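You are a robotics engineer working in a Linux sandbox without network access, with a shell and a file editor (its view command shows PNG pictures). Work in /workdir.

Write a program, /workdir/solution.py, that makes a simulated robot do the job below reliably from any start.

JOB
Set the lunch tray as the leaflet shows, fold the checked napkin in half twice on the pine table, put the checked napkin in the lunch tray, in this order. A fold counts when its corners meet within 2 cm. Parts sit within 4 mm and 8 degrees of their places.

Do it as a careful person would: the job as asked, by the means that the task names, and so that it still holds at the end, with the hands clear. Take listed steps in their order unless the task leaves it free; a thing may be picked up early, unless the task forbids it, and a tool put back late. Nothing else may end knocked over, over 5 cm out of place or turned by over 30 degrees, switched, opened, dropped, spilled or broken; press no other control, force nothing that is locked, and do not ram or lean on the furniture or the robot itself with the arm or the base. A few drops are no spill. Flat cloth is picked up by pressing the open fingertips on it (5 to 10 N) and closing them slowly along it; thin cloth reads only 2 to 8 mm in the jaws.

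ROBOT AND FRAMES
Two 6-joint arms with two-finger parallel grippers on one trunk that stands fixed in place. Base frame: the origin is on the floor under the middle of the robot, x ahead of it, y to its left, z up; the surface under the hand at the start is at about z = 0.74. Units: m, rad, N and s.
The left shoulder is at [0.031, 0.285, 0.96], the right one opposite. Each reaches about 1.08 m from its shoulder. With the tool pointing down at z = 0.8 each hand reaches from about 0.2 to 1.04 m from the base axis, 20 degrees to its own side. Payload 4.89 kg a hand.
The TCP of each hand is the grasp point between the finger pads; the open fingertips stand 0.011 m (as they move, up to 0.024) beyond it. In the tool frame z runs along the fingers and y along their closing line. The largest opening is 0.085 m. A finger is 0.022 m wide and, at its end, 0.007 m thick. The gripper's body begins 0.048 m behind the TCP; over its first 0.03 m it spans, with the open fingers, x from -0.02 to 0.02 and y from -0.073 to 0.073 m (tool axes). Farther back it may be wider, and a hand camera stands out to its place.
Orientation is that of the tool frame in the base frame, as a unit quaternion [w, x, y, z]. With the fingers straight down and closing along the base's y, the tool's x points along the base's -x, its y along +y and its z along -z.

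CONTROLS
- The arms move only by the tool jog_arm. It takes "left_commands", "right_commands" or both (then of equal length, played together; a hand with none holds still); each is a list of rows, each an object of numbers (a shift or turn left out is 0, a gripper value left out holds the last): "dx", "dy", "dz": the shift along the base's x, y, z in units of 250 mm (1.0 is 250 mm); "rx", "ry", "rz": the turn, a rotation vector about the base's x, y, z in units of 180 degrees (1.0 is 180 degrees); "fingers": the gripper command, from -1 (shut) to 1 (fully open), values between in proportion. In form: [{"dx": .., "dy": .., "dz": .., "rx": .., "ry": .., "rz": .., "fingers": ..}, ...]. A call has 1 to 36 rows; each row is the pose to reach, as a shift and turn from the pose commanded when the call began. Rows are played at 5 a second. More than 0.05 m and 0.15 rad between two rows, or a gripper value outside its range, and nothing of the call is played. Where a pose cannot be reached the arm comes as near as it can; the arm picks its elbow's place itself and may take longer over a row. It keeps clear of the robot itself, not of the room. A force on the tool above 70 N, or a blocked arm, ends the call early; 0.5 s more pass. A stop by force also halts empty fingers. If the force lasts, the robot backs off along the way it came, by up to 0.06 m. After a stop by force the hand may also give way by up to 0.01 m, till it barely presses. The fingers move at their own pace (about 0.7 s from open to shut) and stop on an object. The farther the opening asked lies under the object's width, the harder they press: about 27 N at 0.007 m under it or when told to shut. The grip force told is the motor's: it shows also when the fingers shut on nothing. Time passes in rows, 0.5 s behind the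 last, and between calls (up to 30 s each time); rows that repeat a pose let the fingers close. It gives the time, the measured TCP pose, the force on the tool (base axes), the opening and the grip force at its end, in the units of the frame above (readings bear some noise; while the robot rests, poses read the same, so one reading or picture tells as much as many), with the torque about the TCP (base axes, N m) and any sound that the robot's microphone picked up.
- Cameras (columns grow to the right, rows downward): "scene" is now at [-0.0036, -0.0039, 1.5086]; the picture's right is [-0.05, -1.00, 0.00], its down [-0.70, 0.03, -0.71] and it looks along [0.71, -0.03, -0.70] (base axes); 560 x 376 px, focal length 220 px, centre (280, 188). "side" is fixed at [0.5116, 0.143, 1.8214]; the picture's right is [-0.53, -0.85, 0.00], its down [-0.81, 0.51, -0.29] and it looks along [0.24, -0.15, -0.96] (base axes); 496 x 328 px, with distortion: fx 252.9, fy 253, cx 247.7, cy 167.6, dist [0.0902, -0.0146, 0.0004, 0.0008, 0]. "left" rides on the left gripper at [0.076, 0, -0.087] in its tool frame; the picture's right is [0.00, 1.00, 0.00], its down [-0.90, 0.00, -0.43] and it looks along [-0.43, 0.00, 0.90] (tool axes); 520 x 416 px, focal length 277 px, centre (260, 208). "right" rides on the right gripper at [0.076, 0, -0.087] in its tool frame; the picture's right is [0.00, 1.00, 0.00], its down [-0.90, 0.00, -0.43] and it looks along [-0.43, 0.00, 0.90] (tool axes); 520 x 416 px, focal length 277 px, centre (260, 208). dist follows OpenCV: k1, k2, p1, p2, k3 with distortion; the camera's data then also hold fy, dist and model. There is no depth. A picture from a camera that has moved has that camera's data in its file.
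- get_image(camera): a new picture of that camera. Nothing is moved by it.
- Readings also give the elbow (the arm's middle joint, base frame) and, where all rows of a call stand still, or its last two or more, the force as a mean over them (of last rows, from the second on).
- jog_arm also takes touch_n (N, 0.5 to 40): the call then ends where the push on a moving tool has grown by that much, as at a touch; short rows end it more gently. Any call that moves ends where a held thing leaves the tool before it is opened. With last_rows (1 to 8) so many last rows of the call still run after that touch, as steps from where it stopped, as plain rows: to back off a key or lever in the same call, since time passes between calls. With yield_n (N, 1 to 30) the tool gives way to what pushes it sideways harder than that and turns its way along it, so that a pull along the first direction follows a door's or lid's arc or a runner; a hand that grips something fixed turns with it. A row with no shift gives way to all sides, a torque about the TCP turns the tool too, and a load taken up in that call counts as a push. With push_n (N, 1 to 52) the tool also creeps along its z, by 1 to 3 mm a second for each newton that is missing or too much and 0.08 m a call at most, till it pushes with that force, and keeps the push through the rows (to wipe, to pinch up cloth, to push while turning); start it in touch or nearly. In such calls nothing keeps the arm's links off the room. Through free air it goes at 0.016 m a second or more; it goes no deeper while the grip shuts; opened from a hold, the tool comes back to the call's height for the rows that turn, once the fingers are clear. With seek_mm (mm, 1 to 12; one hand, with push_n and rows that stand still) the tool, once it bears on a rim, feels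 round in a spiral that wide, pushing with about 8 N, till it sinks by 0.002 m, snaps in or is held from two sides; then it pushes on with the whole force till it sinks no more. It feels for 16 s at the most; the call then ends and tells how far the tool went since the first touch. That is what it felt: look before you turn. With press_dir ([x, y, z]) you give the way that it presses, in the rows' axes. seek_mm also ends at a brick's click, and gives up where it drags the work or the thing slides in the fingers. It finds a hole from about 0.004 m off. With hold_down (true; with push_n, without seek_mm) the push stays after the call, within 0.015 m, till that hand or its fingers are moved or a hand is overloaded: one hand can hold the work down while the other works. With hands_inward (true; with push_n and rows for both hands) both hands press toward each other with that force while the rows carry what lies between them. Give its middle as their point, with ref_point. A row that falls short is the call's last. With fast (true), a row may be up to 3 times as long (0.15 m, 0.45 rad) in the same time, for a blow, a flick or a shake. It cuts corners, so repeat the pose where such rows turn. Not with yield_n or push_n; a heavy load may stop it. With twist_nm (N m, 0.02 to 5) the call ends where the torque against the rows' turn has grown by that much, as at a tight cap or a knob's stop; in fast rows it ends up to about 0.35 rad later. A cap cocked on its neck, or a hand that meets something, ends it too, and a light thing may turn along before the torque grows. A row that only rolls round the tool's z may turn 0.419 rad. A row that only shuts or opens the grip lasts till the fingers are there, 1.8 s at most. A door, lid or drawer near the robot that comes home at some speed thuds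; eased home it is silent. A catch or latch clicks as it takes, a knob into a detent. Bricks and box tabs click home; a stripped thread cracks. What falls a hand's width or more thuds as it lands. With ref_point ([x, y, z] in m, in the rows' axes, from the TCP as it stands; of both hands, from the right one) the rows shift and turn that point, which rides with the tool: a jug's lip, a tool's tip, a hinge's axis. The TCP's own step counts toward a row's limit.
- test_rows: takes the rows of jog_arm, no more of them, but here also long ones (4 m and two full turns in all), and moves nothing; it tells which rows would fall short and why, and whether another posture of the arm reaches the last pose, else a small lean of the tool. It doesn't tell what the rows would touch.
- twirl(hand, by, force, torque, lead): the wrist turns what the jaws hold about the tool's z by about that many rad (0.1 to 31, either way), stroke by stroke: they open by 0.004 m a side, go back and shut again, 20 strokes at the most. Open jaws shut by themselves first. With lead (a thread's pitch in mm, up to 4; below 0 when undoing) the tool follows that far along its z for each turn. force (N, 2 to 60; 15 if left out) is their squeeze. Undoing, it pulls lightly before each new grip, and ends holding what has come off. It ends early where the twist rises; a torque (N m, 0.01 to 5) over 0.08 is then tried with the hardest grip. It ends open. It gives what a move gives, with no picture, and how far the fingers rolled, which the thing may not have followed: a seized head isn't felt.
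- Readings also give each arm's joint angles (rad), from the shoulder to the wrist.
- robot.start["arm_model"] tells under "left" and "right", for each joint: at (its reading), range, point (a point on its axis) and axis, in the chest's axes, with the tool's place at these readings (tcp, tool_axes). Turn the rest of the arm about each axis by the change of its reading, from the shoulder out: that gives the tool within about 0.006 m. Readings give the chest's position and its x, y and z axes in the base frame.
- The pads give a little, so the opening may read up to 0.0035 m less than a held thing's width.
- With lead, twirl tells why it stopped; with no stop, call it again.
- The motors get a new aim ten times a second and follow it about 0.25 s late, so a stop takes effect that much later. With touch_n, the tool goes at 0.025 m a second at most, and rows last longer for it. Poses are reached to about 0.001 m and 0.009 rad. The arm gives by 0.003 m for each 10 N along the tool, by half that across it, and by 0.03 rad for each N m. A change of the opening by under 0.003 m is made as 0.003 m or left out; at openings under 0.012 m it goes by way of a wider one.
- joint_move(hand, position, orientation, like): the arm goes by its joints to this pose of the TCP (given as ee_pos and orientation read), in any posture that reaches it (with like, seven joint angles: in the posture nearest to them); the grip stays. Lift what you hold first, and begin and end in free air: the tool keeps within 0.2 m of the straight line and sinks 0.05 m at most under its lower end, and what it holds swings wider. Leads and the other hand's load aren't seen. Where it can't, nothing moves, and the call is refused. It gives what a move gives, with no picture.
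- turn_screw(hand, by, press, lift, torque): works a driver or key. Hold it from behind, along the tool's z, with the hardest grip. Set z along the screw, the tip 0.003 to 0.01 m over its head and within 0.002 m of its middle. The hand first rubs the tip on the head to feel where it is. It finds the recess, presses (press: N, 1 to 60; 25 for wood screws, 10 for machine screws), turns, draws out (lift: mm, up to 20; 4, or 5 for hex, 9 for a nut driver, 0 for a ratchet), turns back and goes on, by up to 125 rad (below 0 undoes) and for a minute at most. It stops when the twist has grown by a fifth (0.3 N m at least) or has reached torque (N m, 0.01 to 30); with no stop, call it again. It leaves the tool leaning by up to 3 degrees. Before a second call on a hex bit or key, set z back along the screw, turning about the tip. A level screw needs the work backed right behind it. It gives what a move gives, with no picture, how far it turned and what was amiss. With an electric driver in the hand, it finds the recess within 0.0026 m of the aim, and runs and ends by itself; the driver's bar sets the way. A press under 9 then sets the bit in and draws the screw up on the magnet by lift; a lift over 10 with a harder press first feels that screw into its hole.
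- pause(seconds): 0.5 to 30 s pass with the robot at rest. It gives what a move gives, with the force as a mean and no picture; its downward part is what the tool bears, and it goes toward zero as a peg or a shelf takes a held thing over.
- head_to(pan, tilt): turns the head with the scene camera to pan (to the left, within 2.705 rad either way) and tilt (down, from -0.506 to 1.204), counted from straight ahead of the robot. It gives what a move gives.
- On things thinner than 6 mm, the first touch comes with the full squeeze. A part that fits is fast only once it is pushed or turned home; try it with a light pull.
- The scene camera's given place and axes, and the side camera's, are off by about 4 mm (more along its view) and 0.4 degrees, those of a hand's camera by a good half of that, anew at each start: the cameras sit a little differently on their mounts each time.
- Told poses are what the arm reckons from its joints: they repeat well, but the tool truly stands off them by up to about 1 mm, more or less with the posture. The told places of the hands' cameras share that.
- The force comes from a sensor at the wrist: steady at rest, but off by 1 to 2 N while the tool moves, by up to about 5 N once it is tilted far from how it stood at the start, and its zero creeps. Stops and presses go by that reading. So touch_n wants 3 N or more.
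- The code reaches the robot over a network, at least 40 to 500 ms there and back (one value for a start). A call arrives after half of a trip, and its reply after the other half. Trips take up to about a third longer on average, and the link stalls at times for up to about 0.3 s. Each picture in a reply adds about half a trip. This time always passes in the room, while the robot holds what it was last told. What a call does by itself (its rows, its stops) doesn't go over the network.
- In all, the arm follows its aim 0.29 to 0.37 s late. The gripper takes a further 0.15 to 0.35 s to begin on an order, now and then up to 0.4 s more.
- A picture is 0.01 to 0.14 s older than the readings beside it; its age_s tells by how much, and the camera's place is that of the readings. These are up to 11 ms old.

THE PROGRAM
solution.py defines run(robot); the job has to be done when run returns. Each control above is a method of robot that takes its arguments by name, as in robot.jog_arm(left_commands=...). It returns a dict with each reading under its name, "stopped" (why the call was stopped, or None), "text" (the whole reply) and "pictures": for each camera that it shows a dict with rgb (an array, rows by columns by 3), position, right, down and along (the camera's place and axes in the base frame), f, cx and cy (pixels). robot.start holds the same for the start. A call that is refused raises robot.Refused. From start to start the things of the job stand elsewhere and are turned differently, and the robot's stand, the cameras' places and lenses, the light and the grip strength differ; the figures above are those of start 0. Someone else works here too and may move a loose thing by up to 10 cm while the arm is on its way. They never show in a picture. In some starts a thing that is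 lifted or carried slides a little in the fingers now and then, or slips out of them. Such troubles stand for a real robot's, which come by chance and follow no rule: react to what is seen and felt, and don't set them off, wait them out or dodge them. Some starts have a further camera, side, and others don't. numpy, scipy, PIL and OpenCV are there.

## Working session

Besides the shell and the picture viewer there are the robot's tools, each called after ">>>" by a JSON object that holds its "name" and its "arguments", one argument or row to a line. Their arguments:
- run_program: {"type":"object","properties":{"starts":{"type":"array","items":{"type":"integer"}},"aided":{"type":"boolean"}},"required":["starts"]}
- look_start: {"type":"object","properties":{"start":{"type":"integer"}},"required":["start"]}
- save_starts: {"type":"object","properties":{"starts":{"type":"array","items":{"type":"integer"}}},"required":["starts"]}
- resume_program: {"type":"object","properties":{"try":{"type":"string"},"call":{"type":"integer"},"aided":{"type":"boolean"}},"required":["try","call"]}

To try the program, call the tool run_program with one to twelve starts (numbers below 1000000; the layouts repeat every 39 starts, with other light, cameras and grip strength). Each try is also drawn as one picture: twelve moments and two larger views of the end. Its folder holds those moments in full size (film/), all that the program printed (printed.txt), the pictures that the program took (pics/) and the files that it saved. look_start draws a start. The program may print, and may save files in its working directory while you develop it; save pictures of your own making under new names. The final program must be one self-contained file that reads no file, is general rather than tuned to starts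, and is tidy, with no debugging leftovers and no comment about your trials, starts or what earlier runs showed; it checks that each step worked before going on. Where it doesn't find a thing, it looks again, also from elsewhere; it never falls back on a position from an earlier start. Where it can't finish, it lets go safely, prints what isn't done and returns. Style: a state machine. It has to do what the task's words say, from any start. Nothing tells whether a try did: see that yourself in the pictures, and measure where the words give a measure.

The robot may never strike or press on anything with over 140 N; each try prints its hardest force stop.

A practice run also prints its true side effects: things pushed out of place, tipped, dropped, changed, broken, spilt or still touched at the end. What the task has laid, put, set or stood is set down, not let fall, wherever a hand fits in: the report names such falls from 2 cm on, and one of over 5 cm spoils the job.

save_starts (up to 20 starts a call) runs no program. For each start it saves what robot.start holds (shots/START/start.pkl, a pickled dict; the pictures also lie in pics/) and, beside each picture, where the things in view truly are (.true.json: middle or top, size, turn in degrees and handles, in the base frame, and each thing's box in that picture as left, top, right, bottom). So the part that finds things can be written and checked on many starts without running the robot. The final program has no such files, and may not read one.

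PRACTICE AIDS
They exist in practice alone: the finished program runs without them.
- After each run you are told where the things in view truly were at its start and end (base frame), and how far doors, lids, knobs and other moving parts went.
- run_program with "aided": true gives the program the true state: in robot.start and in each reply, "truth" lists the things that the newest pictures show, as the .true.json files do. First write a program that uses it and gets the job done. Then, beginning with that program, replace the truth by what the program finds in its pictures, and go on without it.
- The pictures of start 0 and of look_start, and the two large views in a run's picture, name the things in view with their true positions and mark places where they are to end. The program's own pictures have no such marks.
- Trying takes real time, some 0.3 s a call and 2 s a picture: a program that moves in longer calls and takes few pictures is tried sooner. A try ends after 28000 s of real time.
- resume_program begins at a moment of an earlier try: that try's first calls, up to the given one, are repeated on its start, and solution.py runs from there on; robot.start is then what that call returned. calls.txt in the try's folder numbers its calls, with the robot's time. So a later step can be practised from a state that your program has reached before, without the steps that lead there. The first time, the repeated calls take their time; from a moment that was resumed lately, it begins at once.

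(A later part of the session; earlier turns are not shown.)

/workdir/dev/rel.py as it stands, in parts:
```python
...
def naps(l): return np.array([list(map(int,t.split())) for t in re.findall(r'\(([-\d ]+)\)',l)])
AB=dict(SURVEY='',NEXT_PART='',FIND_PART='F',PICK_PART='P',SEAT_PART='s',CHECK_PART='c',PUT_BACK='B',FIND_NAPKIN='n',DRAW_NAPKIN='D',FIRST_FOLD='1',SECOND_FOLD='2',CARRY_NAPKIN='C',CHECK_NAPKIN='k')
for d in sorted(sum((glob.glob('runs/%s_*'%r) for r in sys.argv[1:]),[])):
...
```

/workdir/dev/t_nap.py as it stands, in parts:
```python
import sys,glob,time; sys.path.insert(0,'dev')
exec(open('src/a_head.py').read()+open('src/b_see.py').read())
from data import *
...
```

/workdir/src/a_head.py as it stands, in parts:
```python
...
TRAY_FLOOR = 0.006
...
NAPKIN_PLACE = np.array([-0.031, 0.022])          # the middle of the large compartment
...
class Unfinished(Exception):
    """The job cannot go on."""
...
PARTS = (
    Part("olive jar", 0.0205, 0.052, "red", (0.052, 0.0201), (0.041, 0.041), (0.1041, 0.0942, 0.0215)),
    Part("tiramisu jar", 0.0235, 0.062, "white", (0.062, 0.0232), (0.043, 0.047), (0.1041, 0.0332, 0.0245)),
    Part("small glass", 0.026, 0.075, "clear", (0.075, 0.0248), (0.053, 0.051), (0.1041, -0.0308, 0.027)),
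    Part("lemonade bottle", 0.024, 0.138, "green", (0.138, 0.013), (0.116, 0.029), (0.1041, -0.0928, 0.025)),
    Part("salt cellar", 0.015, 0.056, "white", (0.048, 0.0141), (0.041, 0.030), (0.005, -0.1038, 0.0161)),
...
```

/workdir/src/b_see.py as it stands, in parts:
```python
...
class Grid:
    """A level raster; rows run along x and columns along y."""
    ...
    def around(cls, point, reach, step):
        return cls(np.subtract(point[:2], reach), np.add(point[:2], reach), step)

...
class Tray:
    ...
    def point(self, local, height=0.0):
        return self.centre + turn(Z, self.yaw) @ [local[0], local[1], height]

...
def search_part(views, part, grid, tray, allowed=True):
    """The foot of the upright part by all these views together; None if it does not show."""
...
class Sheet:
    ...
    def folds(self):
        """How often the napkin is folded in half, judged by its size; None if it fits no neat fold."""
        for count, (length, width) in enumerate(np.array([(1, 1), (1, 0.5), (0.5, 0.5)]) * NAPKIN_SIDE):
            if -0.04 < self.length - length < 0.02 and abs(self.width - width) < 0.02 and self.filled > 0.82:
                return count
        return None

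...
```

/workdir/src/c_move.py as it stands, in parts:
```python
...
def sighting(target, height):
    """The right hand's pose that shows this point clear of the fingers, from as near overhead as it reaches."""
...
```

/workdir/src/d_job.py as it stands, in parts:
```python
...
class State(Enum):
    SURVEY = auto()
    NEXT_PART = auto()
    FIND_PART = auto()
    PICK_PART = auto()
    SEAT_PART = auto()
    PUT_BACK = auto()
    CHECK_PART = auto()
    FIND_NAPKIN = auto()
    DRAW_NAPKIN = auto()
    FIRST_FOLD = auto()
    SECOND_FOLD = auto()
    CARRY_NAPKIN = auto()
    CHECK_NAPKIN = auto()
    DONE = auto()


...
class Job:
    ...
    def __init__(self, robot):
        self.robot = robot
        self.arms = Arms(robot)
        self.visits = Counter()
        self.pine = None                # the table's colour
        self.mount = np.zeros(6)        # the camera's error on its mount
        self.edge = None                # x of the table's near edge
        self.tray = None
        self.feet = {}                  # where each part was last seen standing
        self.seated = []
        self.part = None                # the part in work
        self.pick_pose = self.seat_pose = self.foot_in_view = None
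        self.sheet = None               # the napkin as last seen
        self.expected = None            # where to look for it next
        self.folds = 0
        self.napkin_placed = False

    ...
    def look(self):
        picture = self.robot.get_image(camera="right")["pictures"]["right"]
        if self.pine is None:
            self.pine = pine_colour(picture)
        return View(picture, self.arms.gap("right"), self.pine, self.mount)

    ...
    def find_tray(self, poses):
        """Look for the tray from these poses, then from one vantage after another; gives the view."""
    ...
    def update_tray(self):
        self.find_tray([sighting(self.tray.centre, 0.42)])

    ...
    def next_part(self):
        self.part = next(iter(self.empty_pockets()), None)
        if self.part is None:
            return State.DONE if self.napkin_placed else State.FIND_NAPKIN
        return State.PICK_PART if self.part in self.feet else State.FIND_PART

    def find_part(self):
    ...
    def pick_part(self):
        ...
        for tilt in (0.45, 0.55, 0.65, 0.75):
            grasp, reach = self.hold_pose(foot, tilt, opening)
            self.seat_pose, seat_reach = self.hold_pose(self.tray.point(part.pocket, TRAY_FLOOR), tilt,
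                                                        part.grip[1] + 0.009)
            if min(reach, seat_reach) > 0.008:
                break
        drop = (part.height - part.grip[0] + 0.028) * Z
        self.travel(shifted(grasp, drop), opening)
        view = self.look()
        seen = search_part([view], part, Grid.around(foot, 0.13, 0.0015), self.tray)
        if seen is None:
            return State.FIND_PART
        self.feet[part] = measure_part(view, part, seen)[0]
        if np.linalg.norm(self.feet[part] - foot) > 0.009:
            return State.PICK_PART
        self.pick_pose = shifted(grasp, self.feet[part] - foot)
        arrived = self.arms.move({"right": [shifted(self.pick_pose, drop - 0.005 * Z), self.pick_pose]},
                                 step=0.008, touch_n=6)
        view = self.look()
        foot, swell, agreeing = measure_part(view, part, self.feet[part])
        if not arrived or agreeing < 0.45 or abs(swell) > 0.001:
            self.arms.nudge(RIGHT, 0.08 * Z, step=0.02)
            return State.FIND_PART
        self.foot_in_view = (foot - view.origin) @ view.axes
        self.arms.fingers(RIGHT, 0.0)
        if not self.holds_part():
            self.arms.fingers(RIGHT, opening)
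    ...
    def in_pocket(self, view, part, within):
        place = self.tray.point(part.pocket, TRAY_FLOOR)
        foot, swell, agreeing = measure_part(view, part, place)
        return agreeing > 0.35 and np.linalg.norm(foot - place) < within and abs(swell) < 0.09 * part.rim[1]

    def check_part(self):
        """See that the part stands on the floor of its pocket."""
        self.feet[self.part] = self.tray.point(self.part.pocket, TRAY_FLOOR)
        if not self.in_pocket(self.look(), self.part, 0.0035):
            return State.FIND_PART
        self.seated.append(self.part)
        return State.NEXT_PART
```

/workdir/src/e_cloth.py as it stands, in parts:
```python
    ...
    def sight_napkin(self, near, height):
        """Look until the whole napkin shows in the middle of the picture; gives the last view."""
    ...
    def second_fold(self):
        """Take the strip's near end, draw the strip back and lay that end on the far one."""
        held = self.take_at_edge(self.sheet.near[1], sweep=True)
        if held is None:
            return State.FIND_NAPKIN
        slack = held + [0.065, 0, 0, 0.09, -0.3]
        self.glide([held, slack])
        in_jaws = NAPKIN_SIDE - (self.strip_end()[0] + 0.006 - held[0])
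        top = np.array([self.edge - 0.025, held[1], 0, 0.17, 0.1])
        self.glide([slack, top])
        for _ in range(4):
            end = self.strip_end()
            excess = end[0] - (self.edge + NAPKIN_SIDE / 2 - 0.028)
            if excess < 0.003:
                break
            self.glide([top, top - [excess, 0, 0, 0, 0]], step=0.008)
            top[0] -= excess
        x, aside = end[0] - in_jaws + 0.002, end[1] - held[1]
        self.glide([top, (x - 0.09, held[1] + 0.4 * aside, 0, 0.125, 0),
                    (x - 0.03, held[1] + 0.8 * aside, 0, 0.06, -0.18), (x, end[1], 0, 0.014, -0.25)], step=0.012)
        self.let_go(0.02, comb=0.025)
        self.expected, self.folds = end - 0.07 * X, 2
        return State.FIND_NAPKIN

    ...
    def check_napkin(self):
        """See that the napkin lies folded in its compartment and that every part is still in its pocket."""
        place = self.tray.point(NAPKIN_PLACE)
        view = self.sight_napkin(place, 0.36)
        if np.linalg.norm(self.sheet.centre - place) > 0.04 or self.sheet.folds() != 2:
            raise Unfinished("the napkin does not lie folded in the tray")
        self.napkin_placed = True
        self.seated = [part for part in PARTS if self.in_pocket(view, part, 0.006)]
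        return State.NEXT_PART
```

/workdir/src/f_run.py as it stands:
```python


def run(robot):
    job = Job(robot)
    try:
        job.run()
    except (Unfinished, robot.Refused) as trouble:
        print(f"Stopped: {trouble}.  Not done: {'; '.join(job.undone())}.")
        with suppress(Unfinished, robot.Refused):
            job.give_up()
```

View /workdir/tmp/a.png

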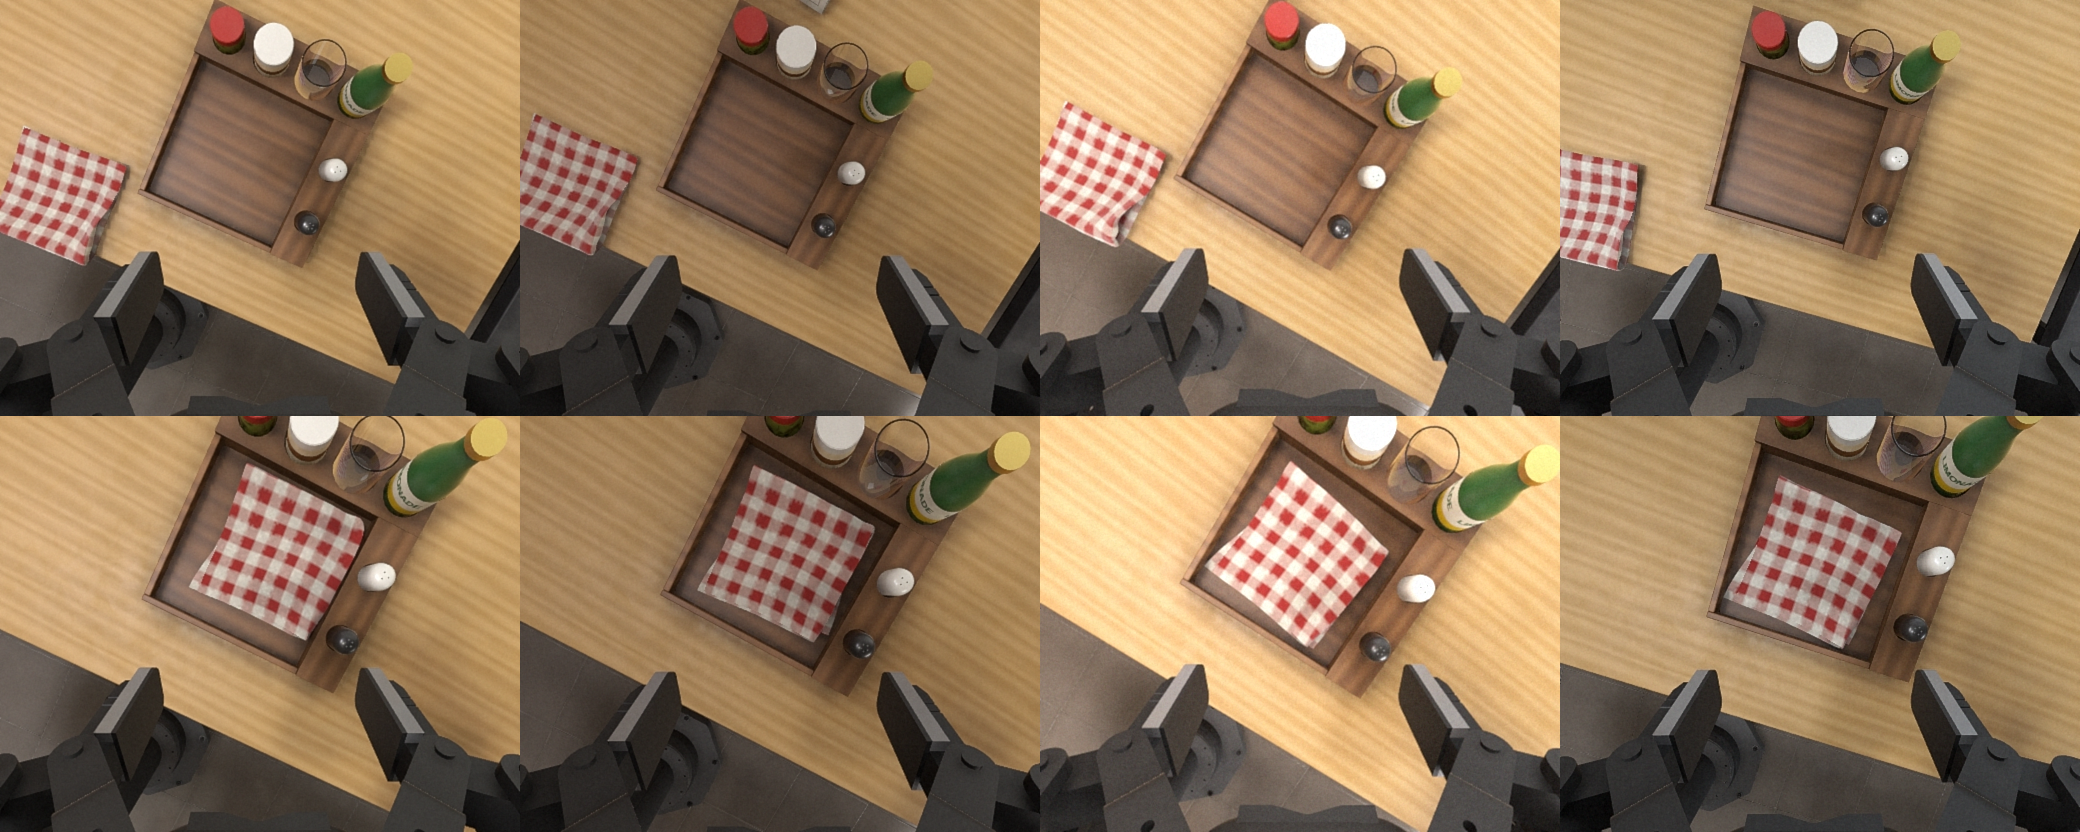

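```bash
cd /workdir && python3 - <<'E'
import re
def sub(f,a,b):
    s=open(f).read(); assert s.count(a)==1,(f,a,s.count(a)); open(f,'w').write(s.replace(a,b))
D='src/d_job.py'; C='src/e_cloth.py'
sub(D,"    CHECK_PART = auto()\n","    CHECK_PART = auto()\n    CHECK_TRAY = auto()\n")
sub(D,"        self.seated = []\n        self.part = None ","        self.seated = []\n        self.tray_checked = False\n        self.part = None ")
sub(D,"        self.find_tray([sighting(self.tray.centre, 0.42)])","        return self.find_tray([sighting(self.tray.point((0.03, 0)), 0.42)])")
sub(D,"""        if self.part is None:
            return State.DONE if self.napkin_placed else State.FIND_NAPKIN
        return State.PICK_PART if self.part in self.feet else State.FIND_PART
""","""        if self.part is not None:
            return State.PICK_PART if self.part in self.feet else State.FIND_PART
        if not self.tray_checked:
            return State.CHECK_TRAY
        return State.DONE if self.napkin_placed else State.FIND_NAPKIN
""")
sub(D,"""        view = self.look()
        seen = search_part([view], part, Grid.around(foot, 0.13, 0.0015), self.tray)
""","""        view = self.look()
        if self.in_pocket(view, part, 0.0035):
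            return State.CHECK_PART
        seen = search_part([view], part, Grid.around(foot, 0.13, 0.0015), self.tray)
""")
sub(D,"""        self.seated.append(self.part)
        return State.NEXT_PART
""","""        self.seated.append(self.part)
        return State.NEXT_PART

    def check_tray(self):
        \"\"\"See that all the parts are still in their pockets.\"\"\"
        view = self.update_tray()
        self.seated = [part for part in PARTS if self.in_pocket(view, part, 0.006)]
        self.tray_checked = True
        return State.NEXT_PART

""")
sub(C,"end[0] - in_jaws + 0.002, end[1] - held[1]","end[0] - in_jaws + 0.0045, end[1] - held[1]")
sub(C,"""        \"\"\"See that the napkin lies folded in its compartment and that every part is still in its pocket.\"\"\"
        place = self.tray.point(NAPKIN_PLACE)
        view = self.sight_napkin(place, 0.36)
        if np.linalg.norm(self.sheet.centre - place) > 0.04 or self.sheet.folds() != 2:
            raise Unfinished("the napkin does not lie folded in the tray")
        self.napkin_placed = True
        self.seated = [part for part in PARTS if self.in_pocket(view, part, 0.006)]
        return State.NEXT_PART
""","""        \"\"\"See that the napkin lies folded in its compartment.\"\"\"
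        place = self.tray.point(NAPKIN_PLACE)
        self.sight_napkin(place, 0.36)
        sheet = self.sheet
        if np.linalg.norm(sheet.centre - place) > 0.04 or max(sheet.length, sheet.width) > 0.195 or sheet.filled < 0.75:
            raise Unfinished("the napkin does not lie folded in the tray")
        self.napkin_placed = True
        return State.CHECK_TRAY
""")
sub('dev/rel.py',"CHECK_NAPKIN='k')","CHECK_NAPKIN='k',CHECK_TRAY='T')")
E
sh mk.sh dev/wrap.py; grep -n "in_pocket" -B3 -A3 src/d_job.py | head -60
```

```text
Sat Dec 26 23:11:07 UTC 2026
199-        drop = (part.height - part.grip[0] + 0.028) * Z
200-        self.travel(shifted(grasp, drop), opening)
201-        view = self.look()
202:        if self.in_pocket(view, part, 0.0035):
203-            return State.CHECK_PART
204-        seen = search_part([view], part, Grid.around(foot, 0.13, 0.0015), self.tray)
205-        if seen is None:
--
317-        self.update_tray()
318-        return State.PICK_PART
319-
320:    def in_pocket(self, view, part, within):
321-        place = self.tray.point(part.pocket, TRAY_FLOOR)
322-        foot, swell, agreeing = measure_part(view, part, place)
323-        return agreeing > 0.35 and np.linalg.norm(foot - place) < within and abs(swell) < 0.09 * part.rim[1]
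--
325-    def check_part(self):
326-        """See that the part stands on the floor of its pocket."""
327-        self.feet[self.part] = self.tray.point(self.part.pocket, TRAY_FLOOR)
328:        if not self.in_pocket(self.look(), self.part, 0.0035):
329-            return State.FIND_PART
330-        self.seated.append(self.part)
331-        return State.NEXT_PART
--
333-    def check_tray(self):
334-        """See that all the parts are still in their pockets."""
335-        view = self.update_tray()
336:        self.seated = [part for part in PARTS if self.in_pocket(view, part, 0.006)]
337-        self.tray_checked = True
338-        return State.NEXT_PART
339-
```

```bash
cd /workdir && cat > dev/ed.py <<'E'
def sub(f,a,b):
    s=open(f).read(); assert s.count(a)==1,(f,a,s.count(a)); open(f,'w').write(s.replace(a,b))
A='src/a_head.py'; B='src/b_see.py'; M='src/c_move.py'; D='src/d_job.py'; C='src/e_cloth.py'; F='src/f_run.py'
E
python3 - <<'E'
import sys; sys.path.insert(0,'dev')
from ed import *
sub(D,"""        if self.in_pocket(view, part, 0.0035):
            return State.CHECK_PART
        seen =""","""        seen =""")
sub(D,"""        if np.linalg.norm(self.feet[part] - foot) > 0.009:
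            return State.PICK_PART
""","""        if np.linalg.norm(self.feet[part] - foot) > 0.009:
            return State.PICK_PART
        if np.linalg.norm(self.feet[part] - self.tray.point(part.pocket, TRAY_FLOOR)) < 0.004:
            self.seated.append(part)
            return State.NEXT_PART
""")
E
sh mk.sh dev/wrap.py
```

```text
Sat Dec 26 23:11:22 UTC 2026
```

>>> {"name": "run_program", "arguments": {
  "starts": [2004,2005,2006,2007,2008,2009,2010,2011,2012,2013,2014,2015],
  "aided": true
}}

```text
start 2004: the program ran to its end; ended at 478 s after 185 calls; force stops 0; side effects: none; picture: runs/035_start2004/film.png
truly, at the start (base frame, m): olive jar middle [0.654, 0.051, 0.766], turned -82.0 degrees; tiramisu jar middle [0.619, -0.144, 0.771], turned -15.0 degrees; small glass middle [0.646, -0.315, 0.777], turned 114.0 degrees; lemonade bottle middle [0.823, -0.358, 0.809], turned 42.0 degrees; salt cellar middle [0.771, -0.273, 0.768], turned 55.0 degrees; pepper pot middle [0.635, -0.233, 0.768], turned -136.0 degrees; checked napkin middle [0.813, 0.28, 0.74], its own corners [[0.683, 0.477, 0.741], [0.62, 0.16, 0.741], [0.936, 0.092, 0.741], [0.998, 0.409, 0.741]], 100% lying open; pine table top [0.942, 0.13, 0.74], turned -90.0 degrees; lunch tray top [0.813, -0.073, 0.746], turned -90.0 degrees; lunch tray middle [0.844, -0.095, 0.754], turned -90.0 degrees
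truly, at the end (base frame, m): olive jar middle [0.949, -0.001, 0.772], turned -92.0 degrees; tiramisu jar middle [0.949, -0.062, 0.777], turned -2.0 degrees; small glass middle [0.949, -0.126, 0.783], turned 145.0 degrees; lemonade bottle middle [0.949, -0.189, 0.815], turned 54.0 degrees; salt cellar middle [0.85, -0.199, 0.774], turned 61.0 degrees; pepper pot middle [0.769, -0.199, 0.774], turned -134.0 degrees; checked napkin middle [0.771, 0.226, 0.74], its own corners [[0.603, 0.391, 0.741], [0.606, 0.068, 0.741], [0.929, 0.066, 0.741], [0.926, 0.389, 0.741]], 100% lying open; pine table top [0.942, 0.13, 0.74], turned -90.0 degrees; lunch tray top [0.813, -0.073, 0.746], turned -90.0 degrees; lunch tray middle [0.844, -0.095, 0.754], turned -90.0 degrees; leaflet middle [1.132, 0.055, 0.873], turned -84.0 degrees

start 2005: the program ran to its end; ended at 394 s after 170 calls; force stops 0; side effects: none; picture: runs/035_start2005/film.png
truly, at the start (base frame, m): olive jar middle [0.69, -0.35, 0.766], turned 99.0 degrees; tiramisu jar middle [0.698, -0.135, 0.771], turned -131.0 degrees; small glass middle [0.937, -0.471, 0.777], turned -117.0 degrees; lemonade bottle middle [0.952, -0.383, 0.809], turned -106.0 degrees; salt cellar middle [0.674, -0.265, 0.768], turned -32.0 degrees; pepper pot middle [0.771, -0.473, 0.768], turned -137.0 degrees; checked napkin middle [0.867, 0.175, 0.74], its own corners [[0.702, 0.342, 0.741], [0.701, 0.02, 0.741], [1.024, 0.013, 0.741], [1.024, 0.336, 0.741]], 100% lying open; pine table top [0.992, 0.03, 0.74], turned -90.0 degrees; lunch tray top [0.863, -0.173, 0.746], turned -90.0 degrees
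truly, at the end (base frame, m): olive jar middle [0.999, -0.102, 0.772], turned 114.0 degrees; tiramisu jar middle [0.999, -0.162, 0.777], turned -90.0 degrees; small glass middle [1.0, -0.226, 0.783], turned -73.0 degrees; lemonade bottle middle [0.998, -0.286, 0.815], turned -99.0 degrees; salt cellar middle [0.9, -0.298, 0.774], turned -33.0 degrees; pepper pot middle [0.819, -0.298, 0.774], turned -122.0 degrees; checked napkin middle [0.856, -0.174, 0.749], its own corners [[0.785, -0.083, 0.748], [0.789, -0.089, 0.747], [0.793, -0.088, 0.747], [0.785, -0.095, 0.749]], 26% lying open; pine table top [0.992, 0.03, 0.74], turned -90.0 degrees; lunch tray top [0.863, -0.173, 0.746], turned -90.0 degrees; lunch tray middle [0.894, -0.195, 0.754], turned -90.0 degrees; leaflet middle [1.176, -0.031, 0.873], turned -89.0 degrees

start 2006: the program ran to its end; ended at 337 s after 156 calls; force stops 0; side effects: none; picture: runs/035_start2006/film.png
truly, at the start (base frame, m): olive jar middle [0.569, -0.483, 0.766], turned -28.0 degrees; tiramisu jar middle [0.547, -0.122, 0.771], turned -64.0 degrees; small glass middle [0.558, -0.406, 0.777], turned -90.0 degrees; lemonade bottle middle [0.823, -0.48, 0.809], turned 50.0 degrees; salt cellar middle [0.523, -0.271, 0.768], turned -81.0 degrees; pepper pot middle [0.655, -0.425, 0.768], turned 120.0 degrees; checked napkin middle [0.742, 0.098, 0.74], its own corners [[0.543, 0.225, 0.741], [0.615, -0.09, 0.741], [0.931, -0.024, 0.741], [0.858, 0.291, 0.741]], 100% lying open; pine table top [0.842, -0.02, 0.74], turned -90.0 degrees; lunch tray top [0.713, -0.223, 0.746], turned -90.0 degrees; lunch tray middle [0.744, -0.245, 0.754], turned -90.0 degrees
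truly, at the end (base frame, m): olive jar middle [0.849, -0.151, 0.772], turned -69.0 degrees; tiramisu jar middle [0.849, -0.213, 0.777], turned -29.0 degrees; small glass middle [0.849, -0.275, 0.783], turned -32.0 degrees; lemonade bottle middle [0.848, -0.338, 0.815], turned 61.0 degrees; salt cellar middle [0.75, -0.35, 0.774], turned -92.0 degrees; pepper pot middle [0.669, -0.35, 0.774], turned 128.0 degrees; checked napkin middle [0.705, -0.226, 0.749], its own corners [[0.623, -0.138, 0.747], [0.634, -0.148, 0.747], [0.639, -0.147, 0.747], [0.625, -0.153, 0.748]], 27% lying open; pine table top [0.842, -0.02, 0.74], turned -90.0 degrees; lunch tray top [0.713, -0.223, 0.746], turned -90.0 degrees; lunch tray middle [0.744, -0.245, 0.754], turned -90.0 degrees; leaflet middle [1.039, -0.118, 0.873], turned -103.0 degrees

start 2007: the program ran to its end; ended at 333 s after 157 calls; force stops 0; side effects: none; picture: runs/035_start2007/film.png
truly, at the start (base frame, m): olive jar middle [0.589, -0.348, 0.766], turned 166.0 degrees; tiramisu jar middle [0.544, -0.04, 0.771], turned 24.0 degrees; small glass middle [0.589, -0.42, 0.777], turned -95.0 degrees; lemonade bottle middle [0.789, -0.385, 0.809], turned 47.0 degrees; salt cellar middle [0.706, -0.325, 0.768], turned 158.0 degrees; pepper pot middle [0.531, -0.266, 0.768], turned -74.0 degrees; checked napkin middle [0.695, 0.271, 0.74], its own corners [[0.544, 0.453, 0.741], [0.517, 0.131, 0.741], [0.838, 0.097, 0.741], [0.865, 0.419, 0.741]], 100% lying open; pine table top [0.842, 0.08, 0.74], turned -90.0 degrees; lunch tray top [0.713, -0.123, 0.746], turned -90.0 degrees; lunch tray middle [0.744, -0.145, 0.754], turned -90.0 degrees
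truly, at the end (base frame, m): olive jar middle [0.849, -0.051, 0.772], turned 116.0 degrees; tiramisu jar middle [0.848, -0.112, 0.777], turned 52.0 degrees; small glass middle [0.849, -0.175, 0.783], turned -31.0 degrees; lemonade bottle middle [0.847, -0.236, 0.815], turned 58.0 degrees; salt cellar middle [0.75, -0.249, 0.774], turned 165.0 degrees; pepper pot middle [0.669, -0.25, 0.774], turned -78.0 degrees; checked napkin middle [0.709, -0.125, 0.749], its own corners [[0.63, -0.035, 0.747], [0.635, -0.047, 0.747], [0.64, -0.049, 0.747], [0.631, -0.05, 0.749]], 26% lying open; pine table top [0.842, 0.08, 0.74], turned -90.0 degrees; lunch tray top [0.713, -0.123, 0.746], turned -90.0 degrees; lunch tray middle [0.744, -0.145, 0.754], turned -90.0 degrees; leaflet middle [1.042, 0.01, 0.873], turned -85.0 degrees

start 2008: the program ran to its end; ended at 377 s after 180 calls; force stops 0; side effects: none; picture: runs/035_start2008/film.png
truly, at the start (base frame, m): olive jar middle [0.649, -0.255, 0.766], turned 39.0 degrees; tiramisu jar middle [0.643, -0.132, 0.771], turned -28.0 degrees; small glass middle [0.771, -0.328, 0.777], turned 178.0 degrees; lemonade bottle middle [0.874, -0.414, 0.809], turned -91.0 degrees; salt cellar middle [0.753, -0.405, 0.768], turned -141.0 degrees; pepper pot middle [0.666, -0.332, 0.768], turned -118.0 degrees; checked napkin middle [0.844, 0.235, 0.74], its own corners [[0.653, 0.374, 0.741], [0.705, 0.055, 0.741], [1.025, 0.102, 0.741], [0.972, 0.42, 0.741]], 100% lying open; pine table top [0.942, 0.08, 0.74], turned -90.0 degrees; lunch tray top [0.813, -0.123, 0.746], turned -90.0 degrees; lunch tray middle [0.844, -0.145, 0.754], turned -90.0 degrees
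truly, at the end (base frame, m): olive jar middle [0.949, -0.052, 0.772], turned -2.0 degrees; tiramisu jar middle [0.948, -0.112, 0.777], turned 13.0 degrees; small glass middle [0.949, -0.175, 0.783], turned -149.0 degrees; lemonade bottle middle [0.947, -0.237, 0.815], turned -79.0 degrees; salt cellar middle [0.85, -0.249, 0.774], turned -135.0 degrees; pepper pot middle [0.769, -0.25, 0.774], turned -109.0 degrees; checked napkin middle [0.816, -0.13, 0.748], its own corners [[0.731, -0.047, 0.747], [0.736, -0.058, 0.747], [0.742, -0.059, 0.747], [0.734, -0.058, 0.749]], 27% lying open; pine table top [0.942, 0.08, 0.74], turned -90.0 degrees; lunch tray top [0.813, -0.123, 0.746], turned -90.0 degrees; lunch tray middle [0.844, -0.145, 0.754], turned -90.0 degrees

start 2009: the program ran to its end; ended at 396 s after 176 calls; force stops 0; side effects: none; picture: runs/035_start2009/film.png
truly, at the start (base frame, m): olive jar middle [0.905, -0.373, 0.766], turned 111.0 degrees; tiramisu jar middle [0.664, 0.059, 0.771], turned -63.0 degrees; small glass middle [0.686, -0.265, 0.777], turned 138.0 degrees; lemonade bottle middle [0.858, -0.453, 0.809], turned -159.0 degrees; salt cellar middle [0.703, -0.353, 0.768], turned 30.0 degrees; pepper pot middle [0.7, -0.163, 0.768], turned 128.0 degrees; checked napkin middle [0.837, 0.173, 0.74], its own corners [[0.661, 0.328, 0.741], [0.684, 0.008, 0.741], [1.003, 0.022, 0.741], [0.983, 0.345, 0.741]], 100% lying open; pine table top [0.992, 0.08, 0.74], turned -90.0 degrees; lunch tray top [0.863, -0.123, 0.746], turned -90.0 degrees
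truly, at the end (base frame, m): olive jar middle [0.998, -0.051, 0.772], turned 125.0 degrees; tiramisu jar middle [0.999, -0.112, 0.777], turned -46.0 degrees; small glass middle [0.999, -0.175, 0.783], turned -167.0 degrees; lemonade bottle middle [0.998, -0.238, 0.815], turned -144.0 degrees; salt cellar middle [0.901, -0.248, 0.774], turned 46.0 degrees; pepper pot middle [0.82, -0.248, 0.774], turned 121.0 degrees; checked napkin middle [0.864, -0.121, 0.751], its own corners [[0.791, -0.029, 0.747], [0.795, -0.037, 0.747], [0.803, -0.043, 0.747], [0.79, -0.042, 0.749]], 26% lying open; pine table top [0.992, 0.08, 0.74], turned -90.0 degrees; lunch tray top [0.863, -0.123, 0.746], turned -90.0 degrees; lunch tray middle [0.894, -0.145, 0.754], turned -90.0 degrees; leaflet middle [1.166, 0.015, 0.873], turned -86.0 degrees

start 2010: the program ran to its end; ended at 480 s after 237 calls; force stops 0; side effects: none; picture: runs/035_start2010/film.png
truly, at the start (base frame, m): olive jar middle [0.649, -0.087, 0.766], turned -108.0 degrees; tiramisu jar middle [0.636, 0.004, 0.771], turned -74.0 degrees; small glass middle [0.753, -0.412, 0.777], turned 0.0 degrees; lemonade bottle middle [0.87, -0.406, 0.809], turned 129.0 degrees; salt cellar middle [0.654, -0.192, 0.768], turned -114.0 degrees; pepper pot middle [0.884, -0.285, 0.768], turned -153.0 degrees; checked napkin middle [0.791, 0.272, 0.74], its own corners [[0.611, 0.424, 0.741], [0.639, 0.103, 0.741], [0.961, 0.125, 0.741], [0.932, 0.447, 0.741]], 100% lying open; pine table top [0.942, 0.13, 0.74], turned -90.0 degrees; lunch tray top [0.813, -0.073, 0.746], turned -90.0 degrees
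truly, at the end (base frame, m): olive jar middle [0.949, -0.002, 0.772], turned -108.0 degrees; tiramisu jar middle [0.949, -0.063, 0.777], turned -45.0 degrees; small glass middle [0.949, -0.126, 0.783], turned 67.0 degrees; lemonade bottle middle [0.947, -0.187, 0.815], turned 144.0 degrees; salt cellar middle [0.85, -0.199, 0.774], turned -117.0 degrees; pepper pot middle [0.77, -0.2, 0.774], turned -146.0 degrees; checked napkin middle [0.795, -0.068, 0.75], its own corners [[0.738, 0.026, 0.764], [0.747, 0.026, 0.758], [0.753, 0.026, 0.757], [0.734, 0.016, 0.752]], 26% lying open; pine table top [0.942, 0.13, 0.74], turned -90.0 degrees; lunch tray top [0.813, -0.073, 0.746], turned -90.0 degrees; lunch tray middle [0.844, -0.095, 0.754], turned -90.0 degrees

start 2011: the program ran to its end; ended at 421 s after 183 calls; force stops 0; side effects: none; picture: runs/035_start2011/film.png
truly, at the start (base frame, m): olive jar middle [0.638, -0.05, 0.766], turned -78.0 degrees; tiramisu jar middle [0.63, 0.061, 0.771], turned 172.0 degrees; small glass middle [0.65, -0.145, 0.777], turned 53.0 degrees; lemonade bottle middle [0.931, -0.239, 0.809], turned -145.0 degrees; salt cellar middle [0.811, -0.304, 0.768], turned -176.0 degrees; pepper pot middle [0.699, -0.258, 0.768], turned 54.0 degrees; checked napkin middle [0.833, 0.36, 0.74], its own corners [[0.644, 0.502, 0.741], [0.691, 0.182, 0.741], [1.012, 0.224, 0.741], [0.964, 0.543, 0.741]], 100% lying open; pine table top [0.942, 0.18, 0.74], turned -90.0 degrees; lunch tray top [0.813, -0.023, 0.746], turned -90.0 degrees
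truly, at the end (base frame, m): olive jar middle [0.95, 0.049, 0.772], turned -124.0 degrees; tiramisu jar middle [0.95, -0.012, 0.777], turned -166.0 degrees; small glass middle [0.949, -0.077, 0.783], turned 95.0 degrees; lemonade bottle middle [0.948, -0.139, 0.815], turned -139.0 degrees; salt cellar middle [0.85, -0.15, 0.774], turned -165.0 degrees; pepper pot middle [0.769, -0.15, 0.774], turned 63.0 degrees; checked napkin middle [0.805, -0.028, 0.749], its own corners [[0.731, 0.063, 0.747], [0.742, 0.058, 0.747], [0.747, 0.06, 0.747], [0.729, 0.05, 0.749]], 26% lying open; pine table top [0.942, 0.18, 0.74], turned -90.0 degrees; lunch tray top [0.813, -0.023, 0.746], turned -90.0 degrees; lunch tray middle [0.844, -0.045, 0.754], turned -90.0 degrees

start 2012: the program ran to its end; ended at 284 s after 131 calls; force stops 0; side effects: lunch napkin on the floor; picture: runs/035_start2012/film.png
truly, at the start (base frame, m): olive jar middle [0.603, -0.427, 0.766], turned -148.0 degrees; tiramisu jar middle [0.547, -0.054, 0.771], turned 22.0 degrees; small glass middle [0.655, -0.333, 0.777], turned -47.0 degrees; lemonade bottle middle [0.728, -0.435, 0.809], turned -79.0 degrees; salt cellar middle [0.855, -0.348, 0.768], turned -61.0 degrees; pepper pot middle [0.561, -0.247, 0.768], turned 19.0 degrees; checked napkin middle [0.7, 0.26, 0.74], its own corners [[0.514, 0.406, 0.741], [0.554, 0.086, 0.741], [0.875, 0.119, 0.741], [0.835, 0.44, 0.741]], 100% lying open; pine table top [0.842, 0.08, 0.74], turned -90.0 degrees; lunch tray top [0.713, -0.123, 0.746], turned -90.0 degrees; lunch tray middle [0.744, -0.145, 0.754], turned -90.0 degrees
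truly, at the end (base frame, m): olive jar middle [0.848, -0.051, 0.772], turned -120.0 degrees; tiramisu jar middle [0.849, -0.113, 0.777], turned 51.0 degrees; small glass middle [0.849, -0.176, 0.783], turned 14.0 degrees; lemonade bottle middle [0.847, -0.24, 0.815], turned -63.0 degrees; salt cellar middle [0.75, -0.248, 0.774], turned -54.0 degrees; pepper pot middle [0.669, -0.25, 0.774], turned 14.0 degrees; checked napkin middle [0.519, 0.115, 0.006], its own corners [[0.575, 0.268, 0.001], [0.346, 0.06, 0.001], [0.403, 0.131, 0.001], [0.616, 0.254, 0.002]], 47% lying open; pine table top [0.842, 0.08, 0.74], turned -90.0 degrees; lunch tray top [0.713, -0.123, 0.746], turned -90.0 degrees; lunch tray middle [0.744, -0.145, 0.754], turned -90.0 degrees

start 2013: the program ran to its end; ended at 348 s after 154 calls; force stops 0; side effects: none; picture: runs/035_start2013/film.png
truly, at the start (base frame, m): olive jar middle [0.539, -0.182, 0.766], turned 23.0 degrees; tiramisu jar middle [0.544, -0.001, 0.771], turned -44.0 degrees; small glass middle [0.655, -0.274, 0.777], turned -80.0 degrees; lemonade bottle middle [0.764, -0.302, 0.809], turned -69.0 degrees; salt cellar middle [0.544, -0.077, 0.768], turned 98.0 degrees; pepper pot middle [0.544, -0.273, 0.768], turned 139.0 degrees; checked napkin middle [0.725, 0.272, 0.74], its own corners [[0.548, 0.429, 0.741], [0.569, 0.107, 0.741], [0.892, 0.121, 0.741], [0.871, 0.444, 0.741]], 100% lying open; pine table top [0.842, 0.13, 0.74], turned -90.0 degrees; lunch tray top [0.713, -0.073, 0.746], turned -90.0 degrees; lunch tray middle [0.744, -0.095, 0.754], turned -90.0 degrees
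truly, at the end (base frame, m): olive jar middle [0.849, -0.001, 0.772], turned 20.0 degrees; tiramisu jar middle [0.849, -0.062, 0.777], turned -36.0 degrees; small glass middle [0.849, -0.125, 0.783], turned -29.0 degrees; lemonade bottle middle [0.849, -0.188, 0.815], turned -61.0 degrees; salt cellar middle [0.75, -0.198, 0.774], turned 83.0 degrees; pepper pot middle [0.67, -0.199, 0.774], turned 134.0 degrees; checked napkin middle [0.71, -0.079, 0.752], its own corners [[0.627, 0.007, 0.747], [0.639, -0.01, 0.747], [0.644, -0.005, 0.747], [0.626, -0.003, 0.747]], 25% lying open; pine table top [0.842, 0.13, 0.74], turned -90.0 degrees; lunch tray top [0.713, -0.073, 0.746], turned -90.0 degrees; lunch tray middle [0.744, -0.095, 0.754], turned -90.0 degrees

start 2014: the program ran to its end; ended at 328 s after 151 calls; force stops 0; side effects: none; picture: runs/035_start2014/film.png
truly, at the start (base frame, m): olive jar middle [0.599, -0.348, 0.766], turned -88.0 degrees; tiramisu jar middle [0.508, -0.046, 0.771], turned -168.0 degrees; small glass middle [0.555, -0.198, 0.777], turned 147.0 degrees; lemonade bottle middle [0.79, -0.288, 0.809], turned -147.0 degrees; salt cellar middle [0.784, -0.381, 0.768], turned -44.0 degrees; pepper pot middle [0.556, 0.031, 0.768], turned -38.0 degrees; checked napkin middle [0.701, 0.268, 0.74], its own corners [[0.56, 0.458, 0.741], [0.515, 0.138, 0.741], [0.834, 0.087, 0.741], [0.879, 0.407, 0.741]], 100% lying open; pine table top [0.842, 0.13, 0.74], turned -90.0 degrees; lunch tray top [0.713, -0.073, 0.746], turned -90.0 degrees; lunch tray middle [0.744, -0.095, 0.754], turned -90.0 degrees
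truly, at the end (base frame, m): olive jar middle [0.849, -0.001, 0.772], turned -70.0 degrees; tiramisu jar middle [0.849, -0.062, 0.777], turned -141.0 degrees; small glass middle [0.849, -0.125, 0.783], turned -176.0 degrees; lemonade bottle middle [0.848, -0.187, 0.815], turned -140.0 degrees; salt cellar middle [0.75, -0.198, 0.774], turned -30.0 degrees; pepper pot middle [0.669, -0.198, 0.774], turned -64.0 degrees; checked napkin middle [0.71, -0.083, 0.752], its own corners [[0.623, 0.003, 0.747], [0.627, -0.023, 0.746], [0.641, -0.018, 0.747], [0.623, -0.01, 0.747]], 26% lying open; pine table top [0.842, 0.13, 0.74], turned -90.0 degrees; lunch tray top [0.713, -0.073, 0.746], turned -90.0 degrees; lunch tray middle [0.744, -0.095, 0.754], turned -90.0 degrees

start 2015: the program ran to its end; ended at 351 s after 156 calls; force stops 0; side effects: none; picture: runs/035_start2015/film.png
truly, at the start (base frame, m): olive jar middle [0.638, -0.202, 0.766], turned 24.0 degrees; tiramisu jar middle [0.688, -0.379, 0.771], turned 71.0 degrees; small glass middle [0.737, -0.522, 0.777], turned 144.0 degrees; lemonade bottle middle [0.991, -0.396, 0.809], turned 11.0 degrees; salt cellar middle [0.668, -0.488, 0.768], turned -6.0 degrees; pepper pot middle [0.865, -0.37, 0.768], turned 49.0 degrees; checked napkin middle [0.815, 0.164, 0.74], its own corners [[0.669, 0.35, 0.741], [0.633, 0.029, 0.741], [0.953, -0.014, 0.741], [0.989, 0.307, 0.741]], 100% lying open; pine table top [0.942, 0.03, 0.74], turned -90.0 degrees; lunch tray top [0.813, -0.173, 0.746], turned -90.0 degrees
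truly, at the end (base frame, m): olive jar middle [0.95, -0.101, 0.772], turned 29.0 degrees; tiramisu jar middle [0.949, -0.162, 0.777], turned 134.0 degrees; small glass middle [0.95, -0.226, 0.783], turned -139.0 degrees; lemonade bottle middle [0.949, -0.288, 0.815], turned 18.0 degrees; salt cellar middle [0.85, -0.299, 0.774], turned 14.0 degrees; pepper pot middle [0.769, -0.299, 0.774], turned 26.0 degrees; checked napkin middle [0.809, -0.178, 0.75], its own corners [[0.731, -0.086, 0.747], [0.734, -0.106, 0.747], [0.74, -0.101, 0.747], [0.732, -0.1, 0.748]], 26% lying open; pine table top [0.942, 0.03, 0.74], turned -90.0 degrees; lunch tray top [0.813, -0.173, 0.746], turned -90.0 degrees; lunch tray middle [0.844, -0.195, 0.754], turned -90.0 degrees
```

```bash
cd /workdir; python3 dev/rel.py 035
```

```text
035_2004   Psc Psc Psc Psc Psc Psc T nDn1n1n1n1n1n1n1n1n1n1n1
     F n24,347 0-3(-323 2) 1-2(-323 2) F n24,347 0-3(-323 2) 1-2(-323 2) F n24,347 0-3(-323 2) 1-2(-323 2) F n24,347 0-3(-323 2) 1-2(-323 2) F n24,347 0-3(-323 2) 1-2(-323 2) F n24,347 0-3(-323 2) 1-2(-323 2) F n24,347 0-3(-323 2) 1-2(-323 2) F n24,347 0-3(-323 2) 1-2(-323 2) F n24,347 0-3(-323 2) 1-2(-323 2) F n24,347 0-3(-323 2) 1-2(-323 2) F n24,347 0-3(-323 2) 1-2(-323 2)
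      !! Stopped: the step FIND_NAPKIN keeps failing.  Not done: fold the napkin twice; put the napkin in the tray.
035_2005   PPsc Psc Psc Psc Psc Psc T P nDn1n2nCkT P 
     F n-6,-16 0-3(11 4) 1-2(10 4) g27/20 |S (4 0)(4 -3)(-7 -6) z3 =13 g39/94 |C (4 -6)(8 -5)(0 -12) z9 =12
035_2006   Psc Psc Psc Psc Psc Psc T n1n2nCkT 
     F n-9,-18 0-3(10 6) 1-2(9 1) g31/37 |S (4 -4)(4 -5)(-7 -9) z3 =12 g41/88 |C (11 -10)(16 -9)(2 -15) z8 =18
035_2007   Psc Psc Psc Psc Psc Psc T n1n2nCkT 
     F n-6,-14 0-3(10 7) 1-2(8 4) g24/36 |S (2 -4)(2 -6)(-10 -8) z3 =13 g41/84 |C (5 -12)(10 -14)(1 -15) z9 =17
035_2008   Psc Psc Psc Psc PsFPPFPsc Psc T nDn1n2nCkT 
     F n-9,-18 0-3(9 5) 1-2(9 2) g39/45 |S (1 -5)(0 -5)(-9 -7) z3 =11 g48/81 |C (5 -11)(11 -12)(3 -11) z9 =16
      !!   #73 t127 r11   g0.0000  STOP stopped in row 5 (right hand): the held thing left the tool; the commanded pose is now the
035_2009   Psc Psc Psc PFPsc PFPsFPsc Psc T n1n2nCkT 
     F n-5,-15 0-3(12 2) 1-2(10 3) g39/37 |S (1 -1)(0 -3)(-9 -3) z3 =10 g32/97 |C (4 -8)(12 -14)(-1 -13) z9 =18
      !!   #83 t164 r11   g0.0000  STOP stopped in row 10 (right hand): the held thing left the tool; the commanded pose is now th
035_2010   Psc Psc Psc Psc PsBPPsc Psc T nDn1n2nCkT 
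     F n-6,-13 0-3(9 8) 1-2(7 4) g25/21 |S (7 -4)(6 -6)(-4 -10) z3 =13 g36/8 |C (9 0)(15 0)(-4 -10) z24 =22
035_2011   Psc Psc Psc Psc Psc Psc T nDnDn1n2nCkT 
     F n-6,-14 0-3(8 4) 1-2(8 2) g29/32 |S (1 -2)(2 -3)(-7 -3) z3 =9 g43/93 |C (11 -5)(16 -3)(-2 -13) z9 =21
035_2012   Psc Psc Psc Psc PFPsc Psc T n1n2
     F n-10,-18 0-3(9 8) 1-2(8 2) g31/28
      !! Stopped: the hands were held up at the napkin.  Not done: fold the napkin twice; put the napkin in the tray.
035_2013   Psc Psc Psc Psc Psc Psc T n1n2nCkT 
     F n-7,-15 0-3(9 3) 1-2(8 2) g33/27 |S (-2 -3)(-1 -4)(-8 -5) z3 =9 g45/36 |C (12 -17)(17 -12)(-1 -10) z7 =21
035_2014   Psc Psc Psc Psc Psc Psc T n1n2nCkT 
     F n-7,-16 0-3(10 7) 1-2(9 4) g29/35 |S (4 -5)(4 -7)(-7 -8) z3 =11 g35/35 |C (4 -26)(18 -21)(0 -13) z7 =28
035_2015   Psc Psc Psc Psc Psc Psc T n1n2nCkT 
     F n-9,-17 0-3(9 6) 1-2(8 1) g31/37 |S (3 -4)(3 -4)(-6 -9) z3 =11 g48/82 |C (3 -20)(9 -15)(1 -14) z8 =20
```

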